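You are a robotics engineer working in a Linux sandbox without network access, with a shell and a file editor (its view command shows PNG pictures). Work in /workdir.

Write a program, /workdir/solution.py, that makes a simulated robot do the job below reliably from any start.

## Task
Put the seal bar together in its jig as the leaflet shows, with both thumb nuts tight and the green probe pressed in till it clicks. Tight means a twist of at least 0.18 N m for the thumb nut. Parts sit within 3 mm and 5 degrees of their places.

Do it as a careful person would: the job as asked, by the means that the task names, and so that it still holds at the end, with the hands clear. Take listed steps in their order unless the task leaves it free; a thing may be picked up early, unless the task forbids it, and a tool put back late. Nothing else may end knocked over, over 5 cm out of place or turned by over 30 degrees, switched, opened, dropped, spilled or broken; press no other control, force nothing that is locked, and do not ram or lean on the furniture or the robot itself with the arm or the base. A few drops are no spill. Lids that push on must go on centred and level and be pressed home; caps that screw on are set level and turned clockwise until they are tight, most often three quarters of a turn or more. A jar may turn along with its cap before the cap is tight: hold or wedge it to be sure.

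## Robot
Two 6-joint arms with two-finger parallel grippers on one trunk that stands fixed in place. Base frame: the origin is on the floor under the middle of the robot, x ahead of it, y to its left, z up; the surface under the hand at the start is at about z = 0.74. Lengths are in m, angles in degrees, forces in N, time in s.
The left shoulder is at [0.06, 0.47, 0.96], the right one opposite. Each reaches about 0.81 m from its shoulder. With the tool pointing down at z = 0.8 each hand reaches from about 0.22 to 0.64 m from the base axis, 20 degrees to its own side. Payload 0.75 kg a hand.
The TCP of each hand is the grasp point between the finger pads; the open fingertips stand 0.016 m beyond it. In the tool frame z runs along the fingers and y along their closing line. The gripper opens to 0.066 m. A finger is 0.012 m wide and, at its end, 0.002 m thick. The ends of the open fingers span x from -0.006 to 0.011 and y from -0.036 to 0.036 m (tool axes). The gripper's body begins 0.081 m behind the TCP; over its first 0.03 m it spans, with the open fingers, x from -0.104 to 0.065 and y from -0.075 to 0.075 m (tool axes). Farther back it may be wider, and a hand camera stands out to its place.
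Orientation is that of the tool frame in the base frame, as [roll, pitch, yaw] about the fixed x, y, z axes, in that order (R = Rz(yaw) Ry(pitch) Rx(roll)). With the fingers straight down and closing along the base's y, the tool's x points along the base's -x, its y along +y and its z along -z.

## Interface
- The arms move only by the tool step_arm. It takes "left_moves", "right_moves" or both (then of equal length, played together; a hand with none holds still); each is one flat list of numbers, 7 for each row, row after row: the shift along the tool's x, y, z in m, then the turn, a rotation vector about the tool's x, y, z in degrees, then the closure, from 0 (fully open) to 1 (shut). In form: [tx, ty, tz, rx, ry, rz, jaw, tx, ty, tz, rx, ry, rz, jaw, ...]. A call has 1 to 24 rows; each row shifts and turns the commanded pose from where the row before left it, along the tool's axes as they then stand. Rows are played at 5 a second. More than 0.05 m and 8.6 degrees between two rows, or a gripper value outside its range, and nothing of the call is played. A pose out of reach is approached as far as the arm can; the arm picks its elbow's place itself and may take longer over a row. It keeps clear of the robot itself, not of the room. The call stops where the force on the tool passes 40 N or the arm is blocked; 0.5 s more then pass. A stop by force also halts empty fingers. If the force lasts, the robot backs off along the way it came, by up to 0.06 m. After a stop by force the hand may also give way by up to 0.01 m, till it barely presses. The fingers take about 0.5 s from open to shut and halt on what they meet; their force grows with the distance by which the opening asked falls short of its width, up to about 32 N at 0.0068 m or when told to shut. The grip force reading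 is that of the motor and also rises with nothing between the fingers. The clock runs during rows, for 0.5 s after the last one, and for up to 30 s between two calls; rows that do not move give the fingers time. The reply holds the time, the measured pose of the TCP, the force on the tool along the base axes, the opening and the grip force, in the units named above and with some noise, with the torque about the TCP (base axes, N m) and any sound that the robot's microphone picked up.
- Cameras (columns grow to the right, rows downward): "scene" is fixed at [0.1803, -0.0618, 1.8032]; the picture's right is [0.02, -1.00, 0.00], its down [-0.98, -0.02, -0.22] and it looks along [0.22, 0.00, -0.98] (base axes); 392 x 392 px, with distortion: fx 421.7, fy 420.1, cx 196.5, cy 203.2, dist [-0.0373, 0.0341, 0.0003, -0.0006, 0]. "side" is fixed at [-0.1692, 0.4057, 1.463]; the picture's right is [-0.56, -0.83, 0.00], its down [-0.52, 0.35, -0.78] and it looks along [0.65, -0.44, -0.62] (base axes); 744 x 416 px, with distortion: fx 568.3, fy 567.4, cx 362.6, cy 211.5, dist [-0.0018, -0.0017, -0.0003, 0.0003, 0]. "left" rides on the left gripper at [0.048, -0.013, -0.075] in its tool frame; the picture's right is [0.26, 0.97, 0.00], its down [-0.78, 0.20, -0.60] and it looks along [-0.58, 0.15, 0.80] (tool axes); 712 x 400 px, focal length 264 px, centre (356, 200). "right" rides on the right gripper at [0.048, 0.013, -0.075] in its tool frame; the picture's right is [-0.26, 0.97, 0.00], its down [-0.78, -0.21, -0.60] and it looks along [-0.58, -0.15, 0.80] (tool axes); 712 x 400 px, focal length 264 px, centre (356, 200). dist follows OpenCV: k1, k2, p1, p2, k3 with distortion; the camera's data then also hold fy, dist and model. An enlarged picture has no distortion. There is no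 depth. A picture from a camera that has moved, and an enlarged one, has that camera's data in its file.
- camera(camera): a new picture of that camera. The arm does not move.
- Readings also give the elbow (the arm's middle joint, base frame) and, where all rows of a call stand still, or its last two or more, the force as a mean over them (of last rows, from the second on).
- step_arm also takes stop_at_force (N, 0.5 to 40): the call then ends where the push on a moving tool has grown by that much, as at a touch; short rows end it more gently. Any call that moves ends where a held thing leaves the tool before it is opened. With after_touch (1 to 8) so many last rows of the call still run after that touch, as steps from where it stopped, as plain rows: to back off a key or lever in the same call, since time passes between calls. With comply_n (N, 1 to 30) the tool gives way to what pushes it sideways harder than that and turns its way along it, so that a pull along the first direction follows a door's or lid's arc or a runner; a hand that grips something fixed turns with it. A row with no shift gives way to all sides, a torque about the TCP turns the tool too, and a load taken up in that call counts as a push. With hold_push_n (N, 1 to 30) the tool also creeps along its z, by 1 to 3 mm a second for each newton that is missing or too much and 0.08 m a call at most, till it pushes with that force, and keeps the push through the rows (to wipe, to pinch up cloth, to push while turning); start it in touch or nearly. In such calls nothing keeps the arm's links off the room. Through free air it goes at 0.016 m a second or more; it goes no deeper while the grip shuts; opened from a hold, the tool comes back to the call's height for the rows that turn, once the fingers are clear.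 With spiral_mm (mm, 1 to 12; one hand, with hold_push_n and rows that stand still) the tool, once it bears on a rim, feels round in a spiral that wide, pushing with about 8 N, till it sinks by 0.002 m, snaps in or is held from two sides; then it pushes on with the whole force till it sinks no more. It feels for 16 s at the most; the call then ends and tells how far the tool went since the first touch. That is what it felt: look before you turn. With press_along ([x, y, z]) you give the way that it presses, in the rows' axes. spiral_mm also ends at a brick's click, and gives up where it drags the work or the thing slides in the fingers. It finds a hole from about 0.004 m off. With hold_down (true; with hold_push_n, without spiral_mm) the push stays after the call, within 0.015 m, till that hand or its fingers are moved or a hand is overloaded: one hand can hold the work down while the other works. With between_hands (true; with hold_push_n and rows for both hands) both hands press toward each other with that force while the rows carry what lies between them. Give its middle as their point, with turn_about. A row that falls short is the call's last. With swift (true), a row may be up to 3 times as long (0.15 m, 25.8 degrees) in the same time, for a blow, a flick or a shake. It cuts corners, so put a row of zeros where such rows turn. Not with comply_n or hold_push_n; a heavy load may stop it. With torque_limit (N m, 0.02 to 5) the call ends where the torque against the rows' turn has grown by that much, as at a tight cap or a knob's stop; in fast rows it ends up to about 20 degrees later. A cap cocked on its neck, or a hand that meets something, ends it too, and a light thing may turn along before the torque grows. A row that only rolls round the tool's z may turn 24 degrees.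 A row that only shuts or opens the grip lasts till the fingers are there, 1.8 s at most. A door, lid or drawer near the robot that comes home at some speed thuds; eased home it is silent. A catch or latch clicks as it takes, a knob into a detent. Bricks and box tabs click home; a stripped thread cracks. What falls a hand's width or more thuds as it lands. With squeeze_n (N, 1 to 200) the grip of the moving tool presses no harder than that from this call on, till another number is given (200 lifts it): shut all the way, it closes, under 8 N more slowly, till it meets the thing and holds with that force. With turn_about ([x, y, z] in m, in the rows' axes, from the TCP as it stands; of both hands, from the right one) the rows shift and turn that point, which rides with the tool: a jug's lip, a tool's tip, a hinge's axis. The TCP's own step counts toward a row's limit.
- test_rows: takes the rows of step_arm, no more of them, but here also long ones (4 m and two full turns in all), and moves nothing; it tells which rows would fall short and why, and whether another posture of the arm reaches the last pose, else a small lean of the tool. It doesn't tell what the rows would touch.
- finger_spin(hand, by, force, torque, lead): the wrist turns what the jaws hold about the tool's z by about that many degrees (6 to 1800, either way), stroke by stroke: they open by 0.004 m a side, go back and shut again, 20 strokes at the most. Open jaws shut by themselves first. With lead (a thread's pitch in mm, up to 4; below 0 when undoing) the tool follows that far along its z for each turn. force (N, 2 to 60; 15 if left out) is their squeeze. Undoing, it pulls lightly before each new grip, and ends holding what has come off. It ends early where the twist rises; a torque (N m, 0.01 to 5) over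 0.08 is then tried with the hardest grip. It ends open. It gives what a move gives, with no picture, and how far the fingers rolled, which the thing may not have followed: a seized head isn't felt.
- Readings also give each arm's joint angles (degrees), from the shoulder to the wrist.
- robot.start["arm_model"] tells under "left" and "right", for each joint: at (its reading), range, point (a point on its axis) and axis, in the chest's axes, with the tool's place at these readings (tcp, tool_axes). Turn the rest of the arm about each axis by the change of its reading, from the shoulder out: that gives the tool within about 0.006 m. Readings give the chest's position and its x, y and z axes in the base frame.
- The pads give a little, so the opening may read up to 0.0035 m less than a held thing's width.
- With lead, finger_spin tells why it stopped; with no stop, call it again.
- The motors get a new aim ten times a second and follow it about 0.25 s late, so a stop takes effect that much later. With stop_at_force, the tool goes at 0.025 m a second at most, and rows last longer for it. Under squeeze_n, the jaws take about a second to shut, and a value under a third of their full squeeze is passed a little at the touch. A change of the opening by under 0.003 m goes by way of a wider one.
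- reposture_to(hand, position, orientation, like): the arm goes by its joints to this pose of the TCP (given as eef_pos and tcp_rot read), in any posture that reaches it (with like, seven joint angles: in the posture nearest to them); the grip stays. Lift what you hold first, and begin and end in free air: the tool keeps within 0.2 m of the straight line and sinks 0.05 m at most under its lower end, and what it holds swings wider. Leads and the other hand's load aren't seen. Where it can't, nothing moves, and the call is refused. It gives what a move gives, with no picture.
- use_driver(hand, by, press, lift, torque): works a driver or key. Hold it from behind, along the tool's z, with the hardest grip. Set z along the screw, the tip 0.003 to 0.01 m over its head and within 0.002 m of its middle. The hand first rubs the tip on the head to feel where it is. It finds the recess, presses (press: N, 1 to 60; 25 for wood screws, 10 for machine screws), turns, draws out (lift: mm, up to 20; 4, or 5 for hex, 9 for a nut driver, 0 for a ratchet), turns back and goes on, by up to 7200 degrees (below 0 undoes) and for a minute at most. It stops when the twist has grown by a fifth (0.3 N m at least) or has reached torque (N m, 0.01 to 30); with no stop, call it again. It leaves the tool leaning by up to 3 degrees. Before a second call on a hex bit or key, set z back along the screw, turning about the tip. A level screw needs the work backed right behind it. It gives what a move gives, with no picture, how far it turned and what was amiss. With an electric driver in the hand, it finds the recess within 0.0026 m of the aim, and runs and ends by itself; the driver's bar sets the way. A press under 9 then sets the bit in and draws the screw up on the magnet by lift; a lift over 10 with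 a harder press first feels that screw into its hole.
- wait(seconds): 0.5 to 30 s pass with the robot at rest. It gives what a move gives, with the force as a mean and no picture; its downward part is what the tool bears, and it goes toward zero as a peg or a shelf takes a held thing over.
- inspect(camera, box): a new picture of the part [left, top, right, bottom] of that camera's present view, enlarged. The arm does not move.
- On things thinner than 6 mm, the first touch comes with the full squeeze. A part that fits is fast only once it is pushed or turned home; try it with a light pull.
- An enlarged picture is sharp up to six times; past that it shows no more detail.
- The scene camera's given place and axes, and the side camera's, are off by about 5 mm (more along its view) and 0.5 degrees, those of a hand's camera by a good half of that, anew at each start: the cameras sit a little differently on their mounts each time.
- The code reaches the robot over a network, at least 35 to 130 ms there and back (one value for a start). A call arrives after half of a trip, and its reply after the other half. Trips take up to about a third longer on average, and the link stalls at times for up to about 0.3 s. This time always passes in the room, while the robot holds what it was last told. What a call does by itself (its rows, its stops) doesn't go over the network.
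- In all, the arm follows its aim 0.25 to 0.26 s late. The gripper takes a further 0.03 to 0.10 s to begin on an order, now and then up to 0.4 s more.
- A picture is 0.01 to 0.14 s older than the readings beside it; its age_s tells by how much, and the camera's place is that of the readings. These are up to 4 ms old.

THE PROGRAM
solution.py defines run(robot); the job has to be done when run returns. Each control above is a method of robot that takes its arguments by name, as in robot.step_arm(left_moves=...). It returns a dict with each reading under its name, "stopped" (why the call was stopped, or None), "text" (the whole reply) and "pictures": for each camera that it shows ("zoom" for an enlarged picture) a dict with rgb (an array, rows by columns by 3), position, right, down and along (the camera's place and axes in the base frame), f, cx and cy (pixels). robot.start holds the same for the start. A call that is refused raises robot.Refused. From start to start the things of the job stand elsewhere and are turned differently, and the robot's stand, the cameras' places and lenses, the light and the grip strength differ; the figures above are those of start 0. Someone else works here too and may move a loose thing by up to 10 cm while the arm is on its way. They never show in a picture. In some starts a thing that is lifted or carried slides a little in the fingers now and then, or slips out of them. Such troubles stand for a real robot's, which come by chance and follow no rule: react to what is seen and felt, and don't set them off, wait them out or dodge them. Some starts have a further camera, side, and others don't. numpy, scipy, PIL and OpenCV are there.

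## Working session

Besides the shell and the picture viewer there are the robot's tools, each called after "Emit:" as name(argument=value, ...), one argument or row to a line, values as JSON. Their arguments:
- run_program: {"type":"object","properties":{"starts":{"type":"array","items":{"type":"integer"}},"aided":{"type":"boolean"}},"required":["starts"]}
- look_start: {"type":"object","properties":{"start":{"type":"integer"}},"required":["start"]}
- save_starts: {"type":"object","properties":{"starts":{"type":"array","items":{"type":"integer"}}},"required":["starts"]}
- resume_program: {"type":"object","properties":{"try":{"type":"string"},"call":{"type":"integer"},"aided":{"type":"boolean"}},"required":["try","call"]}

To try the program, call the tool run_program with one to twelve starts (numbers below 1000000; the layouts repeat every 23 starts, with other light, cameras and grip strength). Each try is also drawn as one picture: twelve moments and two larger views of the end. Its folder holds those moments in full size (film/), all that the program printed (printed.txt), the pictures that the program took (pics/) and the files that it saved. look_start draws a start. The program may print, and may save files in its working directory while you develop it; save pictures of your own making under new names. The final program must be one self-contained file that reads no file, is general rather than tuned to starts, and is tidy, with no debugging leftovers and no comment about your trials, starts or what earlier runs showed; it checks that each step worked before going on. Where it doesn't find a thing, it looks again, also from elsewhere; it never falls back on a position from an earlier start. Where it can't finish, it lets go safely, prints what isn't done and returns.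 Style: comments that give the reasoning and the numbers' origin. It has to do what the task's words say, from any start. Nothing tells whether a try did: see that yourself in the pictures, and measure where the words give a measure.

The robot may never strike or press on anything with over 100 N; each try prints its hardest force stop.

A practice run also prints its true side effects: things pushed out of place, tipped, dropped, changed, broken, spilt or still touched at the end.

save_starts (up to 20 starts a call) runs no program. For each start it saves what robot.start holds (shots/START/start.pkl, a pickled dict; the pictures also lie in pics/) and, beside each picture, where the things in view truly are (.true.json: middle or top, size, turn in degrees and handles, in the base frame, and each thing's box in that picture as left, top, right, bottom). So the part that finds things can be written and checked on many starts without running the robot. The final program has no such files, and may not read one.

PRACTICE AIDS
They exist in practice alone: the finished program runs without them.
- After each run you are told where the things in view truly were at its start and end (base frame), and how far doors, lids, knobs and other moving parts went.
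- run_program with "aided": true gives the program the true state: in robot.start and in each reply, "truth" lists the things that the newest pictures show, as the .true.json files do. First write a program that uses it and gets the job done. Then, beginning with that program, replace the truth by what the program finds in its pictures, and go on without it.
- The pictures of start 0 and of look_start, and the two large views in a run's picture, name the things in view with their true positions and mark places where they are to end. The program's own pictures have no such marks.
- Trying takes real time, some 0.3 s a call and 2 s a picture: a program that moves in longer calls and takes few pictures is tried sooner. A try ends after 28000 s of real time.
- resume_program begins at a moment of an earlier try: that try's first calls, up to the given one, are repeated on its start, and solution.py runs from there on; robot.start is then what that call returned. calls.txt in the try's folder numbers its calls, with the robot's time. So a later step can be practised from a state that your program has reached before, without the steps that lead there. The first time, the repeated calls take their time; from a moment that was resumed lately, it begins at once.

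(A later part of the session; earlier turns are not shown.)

```bash
cd /workdir && cat src/f_eyes.py src/g_plan.py
```

```text
# ---------------------------------------------------------------- the cameras

class Eyes:
    """The scene camera and the hands' cameras, all tied to the bar."""

    def __init__(self, robot, arms):
        self.robot, self.arms, self.start = robot, arms, robot.start["pictures"]
        self.scene_pose = camera_pose(self.start["scene"])
        self.tint, self.rng = {}, np.random.default_rng(0)

    def pose(self, camera):
        arm = self.arms.get(camera)
        return arm.pose @ arm.mount if arm else self.scene_pose

    def shot(self, camera, box=None):
        """A new picture of the whole view or of a part; enlarging takes out the distortion."""
        rows, columns = self.start[camera]["rgb"].shape[:2]
        box = [0, 0, columns, rows] if box is None else [float(b) for b in box]
        picture = self.robot.inspect(camera=camera, box=box)["pictures"]["zoom"]
        if camera not in self.tint:
            self.tint[camera] = bench_tint(picture["rgb"])
        if camera in self.arms:
            self.arms[camera].track(picture)
        screens = [s for arm in self.arms.values() for s in arm.solids(whole=arm.name != camera)]
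        return Shot(picture, self.pose(camera), self.tint[camera], screens)

    def close_up(self, camera, points, margin=10 * MM):
        """A picture enlarged, up to six times, to the points and a margin round them."""
        view = self.start[camera]
        size = np.array(view["rgb"].shape[1::-1])
        local = apply(inv(self.pose(camera)), points)
        local = local[local[:, 2] > 0.02]
        if len(local) == 0:
            return self.shot(camera)
        uv = view["f"] * local[:, :2] / local[:, 2:] + [view["cx"], view["cy"]]
        border = view["f"] * margin / local[:, 2].mean()
        low, high = np.clip(uv.min(0) - border, 0, size), np.clip(uv.max(0) + border, 0, size)
        half = size * max(1 / 6, ((high - low) / size).max()) / 2
        middle = np.clip((low + high) / 2, half, size - half)
        return self.shot(camera, np.r_[middle - half, middle + half])

    def overview(self):
        """The scene camera's view in four quarters."""
        size = np.array(self.start["scene"]["rgb"].shape[1::-1])
        return [self.shot("scene", np.r_[corner, corner + 0.52 * size])
                for corner in 0.48 * size * np.array([[0, 0], [0, 1], [1, 0], [1, 1]])]

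    def find_bar(self):
        """The bar's pose; the scene camera's is corrected to agree with it."""
        for guess in candidates(BAR, frame(), self.overview(), range(0, 360, 4), 2):
            shot = self.close_up("scene", apply(guess, BAR.patches[:, :3]))
            bar = locate(BAR, guess, [shot], spread((5, 5, 0.01), (0.01, 0.01, 3))).pose
            fit = locate(BAR, bar, [shot], spread(5, 0.5), self.scene_pose[:3, 3])
            if fit.share > 0.45:
                self.scene_pose = bar @ inv(fit.pose) @ self.scene_pose
                return bar
        raise Trouble("the seal bar is not in view")

    def find_fingertips(self, arm):
        """Measure how the hand's camera sits against the fingers.  The known opening gives the scale."""
        arm.grip(0.04, 4)
        tips = fingertips(arm.gap)
        shot = self.close_up(arm.name, apply(arm.pose, tips.edges[:, :3]), 6 * MM)
        shot.pose, shot.screens = arm.mount, []
        fit = max((match_edges(tips, frame((x * MM, y * MM, 0)), frame(), [shot], spread(3, 0.1), np.zeros(3), [],
                               (3, 2, 1.5, 1, 0.7, 0.5, 0.3)) for x in (-4, 0, 4) for y in (-4, 0, 4)),
                  key=lambda fit: fit.found)
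        if fit.share > 0.8:
            arm.mount = inv(fit.pose) @ arm.mount
        arm.grip(WIDEST)
        return fit.share > 0.8

    def sight(self, arm, stack, bar, load=(), detail=None, guide=None):
        """Let the hand's camera tell from the bar where the hand truly is.  Returns its pictures,
        tied to the bar and last to the guide, a piece of it: one of the whole and one of the
        detail; none if it can't make the bar out."""
        shots = [self.close_up(arm.name, apply(bar, BAR.patches[:, :3]), 4 * arm.pose_doubt()[:3].max() + 5 * MM)]
        shots += [] if detail is None else [self.close_up(arm.name, detail, 20 * MM)]
        hand = arm.pose
        fit = locate(stack, bar, shots, 1.3 * arm.pose_doubt(), hand[:3, 3], load)
        if fit.share < 0.45 or fit.found < 80:
            return []
        for shot in shots:
            shot.pose = bar @ inv(fit.pose) @ shot.pose
        arm.learn(bar @ inv(fit.pose) @ hand, fit.cov)
        if guide:
            fit = match_edges(guide, bar, bar, shots[-1:], spread(0.6, 0.01), bar[:3, 3],
                              stack.solids_at(bar) + load, (1.5, 1, 0.7, 0.5))
            shots[-1].pose = bar @ inv(fit.pose) @ shots[-1].pose
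        return shots

    def lookout(self, arm, shape, pose, stack, bar, ground):
        """The pose from which a hand's camera sees the bar well and adds most to what the scene
        camera sees of a part over it, keeping well clear of the other arm."""
        other = [s for a in self.arms.values() if a is not arm for s in a.solids()]
        solids, load, prior = stack.solids_at(bar), shape.solids_at(pose), np.diag(spread(1.5, 1.5) ** -2)
        known = prior + 0.3 * View(self.start["scene"], self.scene_pose, other).information(shape, pose, solids)
        to_bar = apply(bar, [0, 0, 0.02]) - pose[:3, 3]
        point = pose[:3, 3] + 0.4 * to_bar * (norm(to_bar) < 0.15)
        azimuth = heading(point - shoulder(arm.side))
        poses = np.array([arm.looking_at(point, azimuth + aside, tilt, roll, distance) for aside, tilt, roll, distance
                          in product(range(-75, 76, 15), (15, 30, 45), (-40, 0, 40), (0.25, 0.3, 0.35))])
        poses = poses[arm.room(arm.joints_for(poses)) > 5]
        poses = poses[ground.clearance(poses, skin(fingers(WIDEST) + GRIPPER, 15), 25) > 30 * MM]
        if len(poses) == 0:
            raise Trouble("there is no room to look from")
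        lever = np.r_[1, 1, 1, [np.ptp(shape.edges[:, :3], axis=0).max() / 3] * 3]

        def doubt(T):
            view = View(self.start[arm.name], T @ arm.mount, other + [s.at(T) for s in fingers(WIDEST)])
            cov = inv(known + view.information(shape, pose, solids)) + inv(prior + view.information(stack, bar, load))
            return np.diag(cov) @ lever ** 2 * (0.2 + norm(view.pose[:3, 3] - point))
        return min(self.rng.permutation(poses)[:90], key=doubt)


# ---------------------------------------------------------------- how to hold things

class Kind:
    """A kind of part.  It is pinched across its x, and seats are its places in the bar's frame."""

    def __init__(self, name, shape, width, rest, yaws, seats, above, turns, grips, costs, shallower=0, fall=0, proud=0):
        self.name, self.shape, self.width = name, shape, width * MM
        self.yaws = yaws                        # the ways it may point on the bench
        self.rest = frame(rest * MM * EZ)       # as it lies on the bench
        self.seats = [frame(np.array(seat[:3]) * MM, rot(EX, seat[3])) for seat in seats]
        self.above = above * MM                 # over its seat by this much, it touches nothing
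        self.turns = frame(R=np.array(turns))   # those that leave it looking the same
        self.shallower = shallower * MM         # how much higher it may be pinched
        self.fall = fall * MM                   # from how high it may be let go
        self.proud = proud * MM                 # how high it stands till it is turned or pressed home
        self.skin = skin(shape.solids, 6)
        self.middle = (self.skin.min(0) + self.skin.max(0)) / 2
        body = np.array([apply(grip, BODY) for grip in grips])
        apart = np.min([solid.distance(body).min(1) for solid in shape.solids], axis=0) > 4 * MM
        self.grips, self.costs = np.array(grips)[apart], np.array(costs)[apart]


def pinches(places, height, lowest, leans, rolls, off_centre):
    """Poses of the tool in a part's frame, and their costs.  The tool leans about the closing
    line and aims at (0, place, height); the lower corner of a fingertip gets down to lowest."""
    grips, costs = [], []
    for place, lean, roll in product(places, leans, rolls):
        R = rot(EX, lean) @ leaning(90, 0, roll)
        beyond = (height - lowest - 5 * abs(np.sin(rad(lean)))) / np.cos(rad(lean))
        grips.append(frame((np.array([0, place, height]) + R[:, 2] * (beyond - 16)) * MM, R))
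        costs.append(off_centre * abs(place) + (lean / 25) ** 2)
    return grips, costs


def nut_pinches():
    """The grips on a nut's disc from above, and those from below for a nut that has turned over."""
    (above, costs), (below, _) = pinches((0,), 13, 4, LEANS, (0,), 0), pinches((0,), 6, 1, LEANS, (0,), 0)
    return above + [frame(19 * MM * EZ, rot(EX, 180)) @ grip for grip in below], 2 * costs


BODY = skin(GRIPPER, 12)
LEANS, HALF_TURN = range(-56, 57, 4), [np.eye(3), rot(EZ, 180)]
# The fingers cannot follow a heater into its groove, so it rolls the last millimetres by itself.
HEATER = Kind("heater", make_heater(), 12.5, 7.3, range(0, 360, 3), [(x, -14.5, BAR_TOP, 0) for x in (GROOVE_X, -GROOVE_X)], 12,
              [rot(EY, a) for a in range(0, 360, 6)], *pinches(range(-30, 46, 10), 0, -4, LEANS, (0, 180), 0.15), shallower=1.5, fall=9)
CLAMP = Kind("clamp", make_slab(16, LIGHT), 54, 0, range(0, 180, 3), [(0, 0, BAR_TOP, 0)], STUD_TOP - BAR_TOP,
             HALF_TURN, *pinches(range(-48, 49, 6), 10, 2, LEANS, (0,), 0.4), shallower=7, fall=10)
PLATE = Kind("plate", make_slab(10, BROWN), 54, 0, range(0, 180, 3), [(0, 0, CLAMP_TOP, 0)], STUD_TOP - CLAMP_TOP,
             HALF_TURN, *pinches(range(-48, 49, 6), 7, 1.5, LEANS, (0,), 0.2), shallower=2.5, fall=4)
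NUT = Kind("nut", make_nut(), 27.3, 0, [0], [(0, y, PLATE_TOP, 0) for y in (STUD_Y, -STUD_Y)], STUD_TOP - PLATE_TOP,
           [rot(EZ, a) for a in range(0, 360, 10)], *nut_pinches(), shallower=5, proud=6)
# The probe lies down but goes in upright, so the tool leans toward its tip both times.
PROBE = Kind("probe", make_probe(), 18, 9, range(0, 360, 6), [(0, 0, PLATE_TOP + 19, 90)], 33,
             [rot(EY, a) for a in range(0, 360, 10)], *pinches((2,), 0, -6.5, LEANS, (0, 180), 0), shallower=5.7, proud=14)


def come_to_rest(kind, middle, R, up, ground):
    """A part turned by R whose middle is on a line of sight, lowered along it till it touches
    and tipped so that it gets lowest."""
    pitches = [0] if kind is NUT else range(-32, 33, 4)
    rolls = range(-48, 49, 8) if kind in (CLAMP, PLATE) else [0]
    turned = np.array([R @ rot(EX, pitch) @ rot(EY, roll) for pitch, roll in product(pitches, rolls)])
    heights = np.full(len(turned), TABLE + 0.13)
    for _ in range(30):
        poses = frame(middle + np.outer(heights - middle[2], up) - turned @ kind.middle, turned)
        heights -= np.clip(ground.clearance(poses, kind.skin[::1 + len(kind.skin) // 500], -2), 0, 6 * MM)
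    return poses[heights.argmin()]


def ways_to_lie(kind, pose, up, ground):
    """The poses in which a fallen part may be if it shows at this one.  A nut may also stand
    on its head or its rim, or lean on rim and boss; a rod's two ends are easily confused."""
    if kind is NUT:
        turns = [np.eye(3), rot(EX, 180)] + [rot(EZ, yaw) @ rot(EX, tilt) for tilt in (45, 90) for yaw in range(0, 360, 40)]
    else:
        turns = [turn @ pose[:3, :3] for turn in HALF_TURN[:1 if kind in (CLAMP, PLATE) else 2]]
    return [come_to_rest(kind, apply(pose, kind.middle), R, up, ground) for R in turns]


def hand_room(poses, opening, ground):
    """For poses of the hand: by how much it must be raised for the fingers to clear the
    ground, and a mark for the room that the whole hand then has (minus infinity: too little)."""
    points = skin(fingers(opening), 5)
    raised = np.maximum(0, 0.9 * MM - ground.clearance(poses, points, 1))
    poses = shifted(poses, np.outer(raised, EZ))
    mark = 4 * (ground.clearance(poses, points, 5) > 0) + np.clip(ground.clearance(poses, BODY, 12) / MM, -10, 16) / 3
    return raised, np.where(ground.clearance(poses, BODY, 5) > 3 * MM, mark, -np.inf)


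def rate(arm, kind, grips, pose, ground, opening, give, heights=(0, 0.03)):
    """For each grip of a part at this pose: the mark of the best way to hold it so, and the
    tool's pose then.  The tool may stay higher by give, and must reach the two heights above it."""
    tools = pose @ kind.turns @ grips[:, None]
    marks = np.full(tools.shape[:2], -np.inf)
    fit = (tools[..., 2, 2] < -0.2) & (abs(tools[..., 2, 1]) < (0.7 if kind is HEATER else 0.35))
    if fit.any():
        room = np.minimum(*(arm.room(arm.joints_for(shifted(tools[fit], up * EZ))) for up in heights))
        fit[fit], room = room > 0, room[room > 0]
    if fit.any():
        raised, mark = hand_room(tools[fit], opening, ground)
        # One finger lower than the other, or the hand held higher, makes the grip less sure.
        mark += 2.5 * np.sqrt(np.minimum(room, 14)) - 12 * abs(tools[fit][:, 2, 1]) - raised / MM
        marks[fit] = np.where(raised <= give, mark, -np.inf)
        tools[fit] = shifted(tools[fit], np.outer(raised, EZ))
    return marks.max(1), tools[np.arange(len(tools)), marks.argmax(1)]


def rate_place(arm, kind, grips, target, ground):
    return rate(arm, kind, grips, target, ground, kind.width + 5 * MM, max(kind.fall, kind.proud),
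                (kind.fall, kind.above + 5 * MM))


class Move:
    """One arm taking a part from the tool pose pick, with the fingers so far open, to a target."""

    def __init__(self, mark, arm, pick, opening, target):
        self.mark, self.arm, self.pick, self.opening, self.target = mark, arm, pick, opening, target


def plan_move(arms, kind, pose, target, ground):
    """The best move of a part to the target in one grip, or None."""
    moves = []
    for arm in arms:
        there = rate_place(arm, kind, kind.grips, target, ground)[0] - kind.costs
        good = np.argsort(-there)[:min(120, np.isfinite(there).sum())]
        for spare, cost in ((12, 0), (6, 5)) if len(good) else ():
            opening = min(WIDEST, kind.width + spare * MM)
            here, picks = rate(arm, kind, kind.grips[good], pose, ground, opening, kind.shallower)
            marks = here + there[good] - cost
            if np.isfinite(marks.max()):
                moves.append(Move(marks.max(), arm, picks[marks.argmax()], opening, target))
    return max(moves, key=lambda move: move.mark, default=None)


def can_take(arms, kind, pose, ground):
    opening = min(WIDEST, kind.width + 6 * MM)
    return any(np.isfinite(rate(arm, kind, kind.grips, pose, ground, opening, kind.shallower)[0].max()) for arm in arms)


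def spots(kind, pose, free, ground, seat):
    """Poses on free parts of the bench; first the roomy ones in front of the bar, where both arms
    reach.  One grip turns a nut by a quarter at the most, so from its head it is set on its rim."""
    room = cv2.distanceTransform((free & (ground.heights < TABLE + MM)).astype(np.uint8), cv2.DIST_L2, 5) * MM
    rest, yaws = kind.rest, [yaw for yaw in kind.yaws if yaw % 30 == 0]
    if kind is NUT and pose[2, 2] < -0.5:
        rest, yaws = frame(kind.width / 2 * EZ, rot(EX, 90)), range(0, 360, 30)
    found = []
    for (x, y), yaw in product(GRID[::30, ::30][room[::30, ::30] > 0.02], yaws):
        T = frame((x, y, TABLE), rot(EZ, yaw)) @ rest
        margin = room[cells(apply(T, kind.skin))].min()
        if margin > 8 * MM:
            away = np.hypot(x - min(0.4, seat[0, 3] - 0.12), y - 0.5 * seat[1, 3])
            found.append((away + 10 * max(0, 22 * MM - margin), T))
    return [T for _, T in sorted(found, key=lambda spot: spot[0])]


def plan_detour(arms, kind, pose, seat, ground, free):
    """A move to a place on the bench from which some arm can bring the part to its seat."""
    found = []
    for spot in spots(kind, pose, free, ground, seat)[:250] if can_take(arms, kind, pose, ground) else ():
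        first = plan_move(arms, kind, pose, spot, ground)
        second = first and plan_move(arms, kind, spot, seat, ground)
        if second:
            found.append((first.mark + second.mark, first))
            if len(found) == 6:
                break
    return max(found, key=lambda f: f[0])[1] if found else None


def plan_stroke(arms, seat, ground):
    """The arm and the tool's poses for the longest clockwise stroke round a nut on this seat.
    Few studs can be reached from straight above, so the leaning hand swings round the stud."""
    turns, strokes = frame(seat[:3, 3], spin(EZ, rad(np.arange(360, -360, -4)))), []
    for arm, grip, cost in ((arm, *pair) for arm in arms for pair in zip(*pinches((0,), 15, 6, LEANS, (0,), 0))):
        tools = turns @ grip
        fit = np.minimum(*(arm.room(arm.joints_for(shifted(tools, up * EZ))) for up in (0, 0.02))) > 2
        fit[fit] = ground.clearance(tools[fit], BODY, 12) > 8 * MM
        ends = np.flatnonzero(np.diff(np.r_[0, fit, 0])).reshape(-1, 2)
        strokes += [(min(last - first, 46) - cost, arm, tools[first:last][:46]) for first, last in ends if last - first > 6]
    if not strokes:
        raise Trouble("no hand can turn it")
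    return max(strokes, key=lambda stroke: stroke[0])[1:]


def plan_press(arms, point, ground):
    """The arm and the most upright pose that put the lower corner of the shut fingertips on a point."""
    leaned = [rot(EX, lean) @ leaning(90, 0) for lean in LEANS]
    leaned = np.array([frame(R=R) @ frame(np.array([np.clip(40 * R[2, 0], -4, 4), 0, -16]) * MM) for R in leaned])
    tools = (frame(point, spin(EZ, rad(np.arange(0, 360, 10)))) @ leaned[:, None]).reshape(-1, 4, 4)
    marks = np.clip(ground.clearance(tools, BODY, 12) / MM, 0, 40) / 8 - 40 * tools[:, 2, 2]
    presses = []
    for arm in arms:
        # To press hard, the soft arm must aim some 40 mm below what it touches.
        room = np.minimum(*(arm.room(arm.joints_for(shifted(tools, up * EZ))) for up in (-0.04, 0.03)))
        presses += [(mark, arm, tool) for mark, tool in zip((marks + np.minimum(room, 10))[room > 0], tools[room > 0])]
    if not presses:
        raise Trouble("no hand can press it")
    return max(presses, key=lambda press: press[0])[1:]
```

```bash
cd /workdir && sed -n 1,330p src/h_job.py
```

```text
# ---------------------------------------------------------------- the job

RACK_SEAT = 20 * MM                             # height of a heater's axis in the rack
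STROKE_OPENING = 0.04


class Part:
    """A part that is not on its seat yet."""

    def __init__(self, kind, pose, fallen=False):
        self.kind, self.pose, self.fallen = kind, pose, fallen

    def solids(self):
        return self.kind.shape.solids_at(self.pose)


class Load:
    """A part in a hand; held is its pose in the tool's frame."""

    def __init__(self, arm, kind, held):
        self.arm, self.kind, self.held = arm, kind, held

    @property
    def pose(self):
        return self.arm.pose @ self.held

    def tool_for(self, pose, up=0):
        return shifted(pose, up * EZ) @ inv(self.held)


def ray_up(shot, T):
    """The step toward the camera that raises a thing by 1."""
    ray = shot.pose[:3, 3] - T[:3, 3]
    return ray / ray[2]


def best(fits):
    return max(fits, key=lambda fit: fit.found * fit.share)


def on_bench(kind, pose, up=EZ):
    """One camera judges depth badly; but no part reaches below the bench top."""
    return shifted(pose, max(0, TABLE - apply(pose, kind.skin)[:, 2].min()) * up)


def standing_off(tool):
    """From here the hand's camera sees what the fingers would pinch at the tool pose."""
    return shifted(tool, 25 * MM * EZ - 30 * MM * tool[:3, 2])


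class Job:
    def __init__(self, robot):
        self.robot = robot
        self.arms = [Arm(robot, name) for name in ("left", "right")]
        self.eyes = Eyes(robot, {arm.name: arm for arm in self.arms})
        self.unplaced = [(kind, seat) for kind in (HEATER, CLAMP, PLATE, NUT, PROBE) for seat in kind.seats]
        self.stack = BAR                        # the bar with all that is on it
        self.standing = []                      # a nut or the probe that is on it but not yet home
        self.bar = self.free = None
        self.fixtures = {}                      # the poses of the rack and the stand
        self.loose = []
        self.load = None
        self.at_bar = None                      # where the part in work was last known over the bar
        self.in_work, self.mishaps = None, 0    # its kind, and how often it has given trouble
        self.hints = []                         # poses in which it has been since
        self.latest = self.earlier = None       # the scene camera's pictures, now and before it was lifted
        # Till the bench has been seen, all on it is taken to be a hand's width high.
        self.bench = Relief(np.full(GRID.shape[:2], TABLE + 0.1, np.float32))

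    # -- what lies where

    def solids(self, *but):
        if self.bar is None:
            return []
        fixed = [solid for shape, pose in self.fixtures.items() for solid in shape.solids_at(pose)]
        loose = [solid for part in self.loose if part not in but for solid in part.solids()]
        return self.stack.solids_at(self.bar) + self.standing + fixed + loose

    def ground(self, *but):
        return self.bench.plus(self.solids(*but))

    def misfit(self, kind, target, pose):
        """How a part lies against its target, whichever way round: mm and degrees in the bar's axes."""
        target, pose = inv(self.bar) @ target, inv(self.bar) @ pose
        miss = min((offset(target @ turn, pose) for turn in kind.turns), key=lambda miss: norm(miss[3:]))
        return np.r_[miss[:3] / MM, deg(miss[3:]) * [1, kind is not HEATER, kind not in (NUT, PROBE)]]

    def other(self, arm):
        return self.arms[arm is self.arms[0]]

    def parked(self, arm):
        return norm(arm.pose[:3, 3] - (0.27, -0.47 * arm.side, 1.03)) < 0.04

    def park(self, *arms):
        """Take hands out of the scene camera's view of the parts, the higher one first."""
        for arm in sorted(arms, key=lambda arm: -arm.pose[2, 3]):
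            if not self.parked(arm):
                arm.travel(frame((0.27, -0.47 * arm.side, 1.03), leaning(0, 0)), self.ground(), pace=35,
                           beside=self.other(arm).solids() * (self.bar is not None))

    def find(self, kind, count, camera, shots):
        """Add parts of a kind that lie on the bench to the loose ones, till there are so many."""
        for guess in candidates(kind.shape, kind.rest, shots, kind.yaws, count + 7):
            found = [part for part in self.loose if part.kind is kind]
            if len(found) >= count:
                break
            if kind is HEATER and RACK in self.fixtures and norm((guess - self.fixtures[RACK])[:2, 3]) < 0.06:
                guess = shifted(guess, (RACK_SEAT - kind.rest[2, 3]) * ray_up(shots[0], guess))
            if min(s.distance(np.r_[guess[:2, 3], TABLE + 5 * MM]) for s in BAR.solids_at(self.bar)) < 2 * MM:
                continue
            shot = self.eyes.close_up(camera, apply(guess, kind.shape.patches[:, :3]))
            # The plate often leans on a rest.
            sigma = spread((4, 4, 0.5), (7, 7, 3)) if kind is PLATE else spread((3, 3, 0.1), (0.1, 0.1, 3))
            fit = locate(kind.shape, shifted(guess, 4 * MM * ray_up(shot, guess) * (kind is PLATE)), [shot], sigma)
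            new = all(norm((fit.pose - part.pose)[:3, 3]) > 12 * MM for part in found)
            if new and fit.share > (0.25 if kind is PROBE else 0.48):
                self.loose.append(Part(kind, on_bench(kind, fit.pose, ray_up(shot, fit.pose))))

    def find_fallen(self, kind, count, shots):
        """After a mishap a part may lie any way up and on other things.  Seek it where the scene
        has changed, and measure it from two sides unless it lies as parts usually do."""
        usual = [part for part in self.loose if part.kind is kind]
        self.loose = [part for part in self.loose if part.kind is not kind]
        ground, solids = self.ground(), self.solids()
        news = [shot.news(earlier) for shot, earlier in zip(shots, self.earlier)]
        guesses = candidates(kind.shape, kind.rest, news, kind.yaws, 3) + [part.pose for part in usual]
        guesses += candidates(kind.shape, kind.rest, shots, kind.yaws, count + 1) * (len(usual) < count)
        places = [[pose] + ways_to_lie(kind, pose, ray_up(shots[0], pose), ground) for pose in guesses]
        seen = []
        for poses in places + [[pose] for pose in self.hints[-2:]]:
            shot = self.eyes.close_up("scene", apply(poses[-1], kind.skin), 25 * MM)
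            sigma = spread((4, 4, 1.5), (3, 3, 12) if kind is NUT else (5, 5, 3))
            seen.append((best(locate(kind.shape, pose, [shot], sigma, apply(pose, kind.middle), solids) for pose in poses), poses, shot))
        taken = [apply(self.bar @ seat, kind.middle) for seat in kind.seats if all(seat is not s for _, s in self.unplaced)]
        for fit, poses, shot in sorted(seen, key=lambda s: -s[0].found * s[0].share):
            middle = apply(fit.pose, kind.middle)
            if len(taken) == len(kind.seats) or fit.share < (0.25 if kind is PROBE else 0.35):
                break
            if all(norm((middle - other)[:2]) > kind.width for other in taken):
                same = [part for part in usual if abs(self.misfit(kind, part.pose, fit.pose)).max() < 5]
                part = same[0] if same and self.mishaps < 2 else self.examine(kind, [fit.pose] + poses, shot)
                if part:
                    part.fallen = not same
                    self.loose.append(part)
                    taken.append(middle)

    def examine(self, kind, poses, from_above):
        """Measure a part that is in one of these poses, adding a view from the side."""
        arm = self.arms[int(poses[0][1, 3] < self.bar[1, 3])]
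        self.watch(arm, kind, poses[0])
        if norm((poses[0] - self.bar)[:3, 3]) < 0.15:
            self.eyes.sight(arm, self.stack, self.bar, kind.shape.solids_at(poses[0]))
        shots = [self.eyes.close_up(arm.name, apply(poses[0], kind.skin), 25 * MM), from_above]
        self.park(arm)
        sigma, solids = spread((4, 4, 6), (6, 6, 12 if kind is NUT else 3)), self.solids()
        fit = best(locate(kind.shape, pose, shots, sigma, apply(pose, kind.middle), solids) for pose in poses)
        dprint('EXAMINED', kind.name, round(fit.share, 2), fit.found, apply(fit.pose, kind.middle) * 1e3, fit.pose[:3, 1].round(2), fit.pose[:3, 2].round(2))
        if fit.share > 0.4:
            self.hints.append(fit.pose)
            return Part(kind, on_bench(kind, fit.pose))
        return None

    def survey(self):
        """Find the parts that are still to go on, and what else stands in the way."""
        self.park(*self.arms)
        shots = self.eyes.overview()
        self.latest = [shot.rgb for shot in shots]
        self.earlier = self.earlier or self.latest
        self.fixtures = {}
        for shape in RACK, STAND:
            fits = [locate(shape, guess, shots, spread((3, 3, 0.1), (0.1, 0.1, 3)))
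                    for guess in candidates(shape, frame(), shots, range(0, 180, 4), 2)]
            if fits and best(fits).share > 0.45:
                self.fixtures[shape] = best(fits).pose
        kinds, self.loose = [kind for kind, _ in self.unplaced], []
        for kind in dict.fromkeys(kinds):
            self.find(kind, kinds.count(kind), "scene", shots)
        count = kinds.count(self.in_work)
        if count and (self.mishaps or sum(part.kind is self.in_work for part in self.loose) < count):
            self.find_fallen(self.in_work, count, shots)
        self.bench, self.free = relief(shots, self.bar, self.solids())
        dprint('SURVEY', [(p.kind.name + '!' * p.fallen, ((p.pose - self.bar)[:3, 3] / MM).round().tolist()) for p in self.loose])

    def look_round(self, kind):
        """Seek a part with the hands' cameras, where the scene camera does not see it."""
        for arm, (ahead, aside) in product(self.arms, ((0.06, 0.05), (0, 0.28), (-0.14, 0.1))):
            point = self.bar[:3, 3] + (ahead, -aside * arm.side, 0)
            pose = arm.looking_at(point, heading(point - shoulder(arm.side)), 25, 0, 0.3)
            if all(part.kind is not kind for part in self.loose) and arm.room(arm.joints_for(pose)) > 0:
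                self.park(self.other(arm))
                arm.opening = WIDEST
                arm.travel(pose, self.ground())
                self.find(kind, 1, arm.name, [self.eyes.shot(arm.name)])

    def begin(self):
        """Find everything, and let each arm learn its errors by looking at the bar from several
        postures, the first ones well clear of everything."""
        self.park(*self.arms)
        if self.bar is None:
            self.bar = self.eyes.find_bar()
        self.survey()
        middle, ground = apply(self.bar, [0, -0.014, 0.03]), self.ground()
        for arm in self.arms:
            azimuth, tips_found = heading(middle - shoulder(arm.side)), False
            for aside, tilt, roll, distance in ((0, 30, 0, 0.3), (0, 30, 0, 0.24), (30, 45, 0, 0.22), (-25, 40, 60, 0.2),
                                                (30, 35, 140, 0.2), (30, 35, -140, 0.2), (-20, 30, -70, 0.2)):
                pose = arm.looking_at(middle, azimuth + aside * arm.side, tilt, roll, distance)
                if arm.room(arm.joints_for(pose)) > 0:
                    arm.travel(pose, ground)
                    tips_found = tips_found or self.eyes.find_fingertips(arm)
                    dprint('TIPS', arm.name, tips_found, (arm.mount - arm.given_mount)[:3, 3] * 1e3)
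                    self.eyes.sight(arm, self.stack, self.bar)
            self.park(arm)
            if len(arm.sightings) < 2 or not tips_found:
                raise Trouble("the " + arm.name + " hand's camera does not make out the bar and the fingers")

    # -- picking up

    def plan(self, parts, seat, direct):
        """The part to take next and its move: if direct, to the seat where one grip gets it
        there; else to a better place on the bench."""
        plans = [(plan_move(self.arms, p.kind, p.pose, seat, self.ground(p)), p) for p in parts if direct]
        if not any(move for move, _ in plans):
            plans = [(plan_detour(self.arms, p.kind, p.pose, seat, self.ground(p), self.free), p) for p in parts]
        if not any(move for move, _ in plans):
            raise Trouble("no hand can take it")
        return max((plan for plan in plans if plan[0]), key=lambda plan: plan[0].mark)

    def approach(self, parts, seat, direct):
        """Bring a hand over one of the parts, and measure that part with the hand's camera."""
        for _ in range(4):
            move, part = self.plan(parts, seat, direct)
            arm, kind, expected = move.arm, part.kind, part.pose
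            self.park(self.other(arm))
            arm.opening = move.opening
            arm.travel(standing_off(move.pick), self.ground())
            shot = self.eyes.close_up(arm.name, apply(expected, kind.skin), 15 * MM)
            tilt = 6 if kind is PLATE else 0.7
            fit = locate(kind.shape, expected, [shot], spread((4, 4, 3 if kind is PLATE else 1.5), (tilt, tilt, 3)),
                         solids=self.solids(part))
            if fit.share < 0.45:
                raise Trouble("it is no longer where it was")
            part.pose = on_bench(kind, fit.pose, ray_up(shot, fit.pose) / 2)
            move.pick = part.pose @ inv(expected) @ move.pick
            # The room round the fingers was judged for the expected pose.
            if (abs(offset(expected, part.pose)) < spread((6, 6, 2.5), (2, 2, 5))).all():
                return move, part
            part.pose = on_bench(kind, part.pose)
        raise Trouble("it does not lie still")

    def pick(self, parts, seat, direct=True):
        """Pinch one of the parts and lift it.  Returns where it is to go."""
        self.in_work = parts[0].kind
        move, part = self.approach(parts, seat, direct)
        arm, kind = move.arm, part.kind
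        dprint('MOVE', kind.name, arm.name, round(move.mark), 'direct' if move.target is seat else move.target[:3, 3], deg(arm.joints_for(move.pick)).round(), inv(part.pose) @ move.pick[:, 3])
        arm.settle(shifted(move.pick, 20 * MM * EZ), 1.5)
        # Someone may have moved it meanwhile, and a finger would land on it.
        shot = self.eyes.close_up(arm.name, apply(part.pose, kind.skin))
        if locate(kind.shape, part.pose, [shot], spread(1.5, 1), solids=self.solids(part)).share < 0.35:
            raise Trouble("it is no longer where it was")
        arm.move(move.pick, 5, free=False)
        arm.settle(move.pick, 1.2)
        arm.relax()
        dprint('   at pick', show(move.pick, arm.pose), arm.upthrust)
        held = inv(arm.pose) @ part.pose
        arm.grip(0, 5)
        dprint('   gap', arm.gap, 'held', held[:3, 3] * 1e3)
        if not -4.5 * MM < arm.gap - kind.width < 2 * MM:
            raise Trouble("the fingers missed it")
        self.loose.remove(part)
        self.earlier = self.latest
        self.hints += [part.pose] * part.fallen
        self.load = Load(arm, kind, shifted(held, -held[1, 3] * EY))
        # A part that hangs on a stud must come off it straight.
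        lowest = self.ground().clearance(part.pose, kind.skin, 1) if part.fallen else 0
        arm.move(shifted(arm.pose, np.clip(5 * MM - lowest, 25 * MM, 50 * MM) * EZ), 5)
        self.look_at_load()
        return move.target

    def feel_load(self):
        if self.load.arm.gap < self.load.kind.width - 4.5 * MM:
            raise Trouble("it slipped out")

    def look_at_load(self):
        """Measure the part in the fingers: it can slide between the pads and swivel on them."""
        arm, kind = self.load.arm, self.load.kind
        self.feel_load()
        shot = self.eyes.close_up(arm.name, apply(self.load.pose, kind.skin))
        shot.pose = arm.mount
        fits = []
        for slide, swivel in ((2, 4), (5, 12)):
            if not fits or fits[0].share < 0.6:
                sigma = spread((slide, 0.7, slide), (1.5, swivel, 1.5))
                fits.append(locate(kind.shape, self.load.held, [shot], sigma, 10 * MM * EZ))
        self.load.held = best(fits).pose

    # -- putting down

    def carry(self, target):
        """Bring the load over the target.  Returns the lowest pose to which the hand can take it."""
        load, ground = self.load, self.ground()
        marks, tools = rate_place(load.arm, load.kind, inv(load.held)[None], target, ground)
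        dprint('   place mark', marks, 'raised', (tools[0] @ load.held - target)[2, 3] * 1e3)
        if not np.isfinite(marks[0]):
            raise Trouble("it cannot be set down as it is held")
        goal = tools[0] @ load.held
        up = target[2, 3] + load.kind.above + 12 * MM - goal[2, 3]
        load.arm.travel(load.tool_for(goal, up), ground, apply(load.held, load.kind.skin), pace=15)
        self.look_at_load()
        return goal

    def let_go(self, arm):
        """Open the fingers a little and draw them away, first straight up."""
        self.load = None
        arm.relax()
        arm.grip(min(WIDEST, arm.gap + 8 * MM), 4)
        there = arm.pose
        for pose in shifted(there, 25 * MM * EZ), standing_off(there):
            if arm.room(arm.line(pose)).min() > -3:
                arm.move(pose, 6)

    def put_down(self, spot):
        """Lay the load on the bench."""
        goal, load = self.carry(spot), self.load
        load.arm.settle(load.tool_for(goal, 10 * MM), 2)
        load.arm.sink(load.tool_for(goal, -5 * MM), 4)
        self.let_go(load.arm)
```

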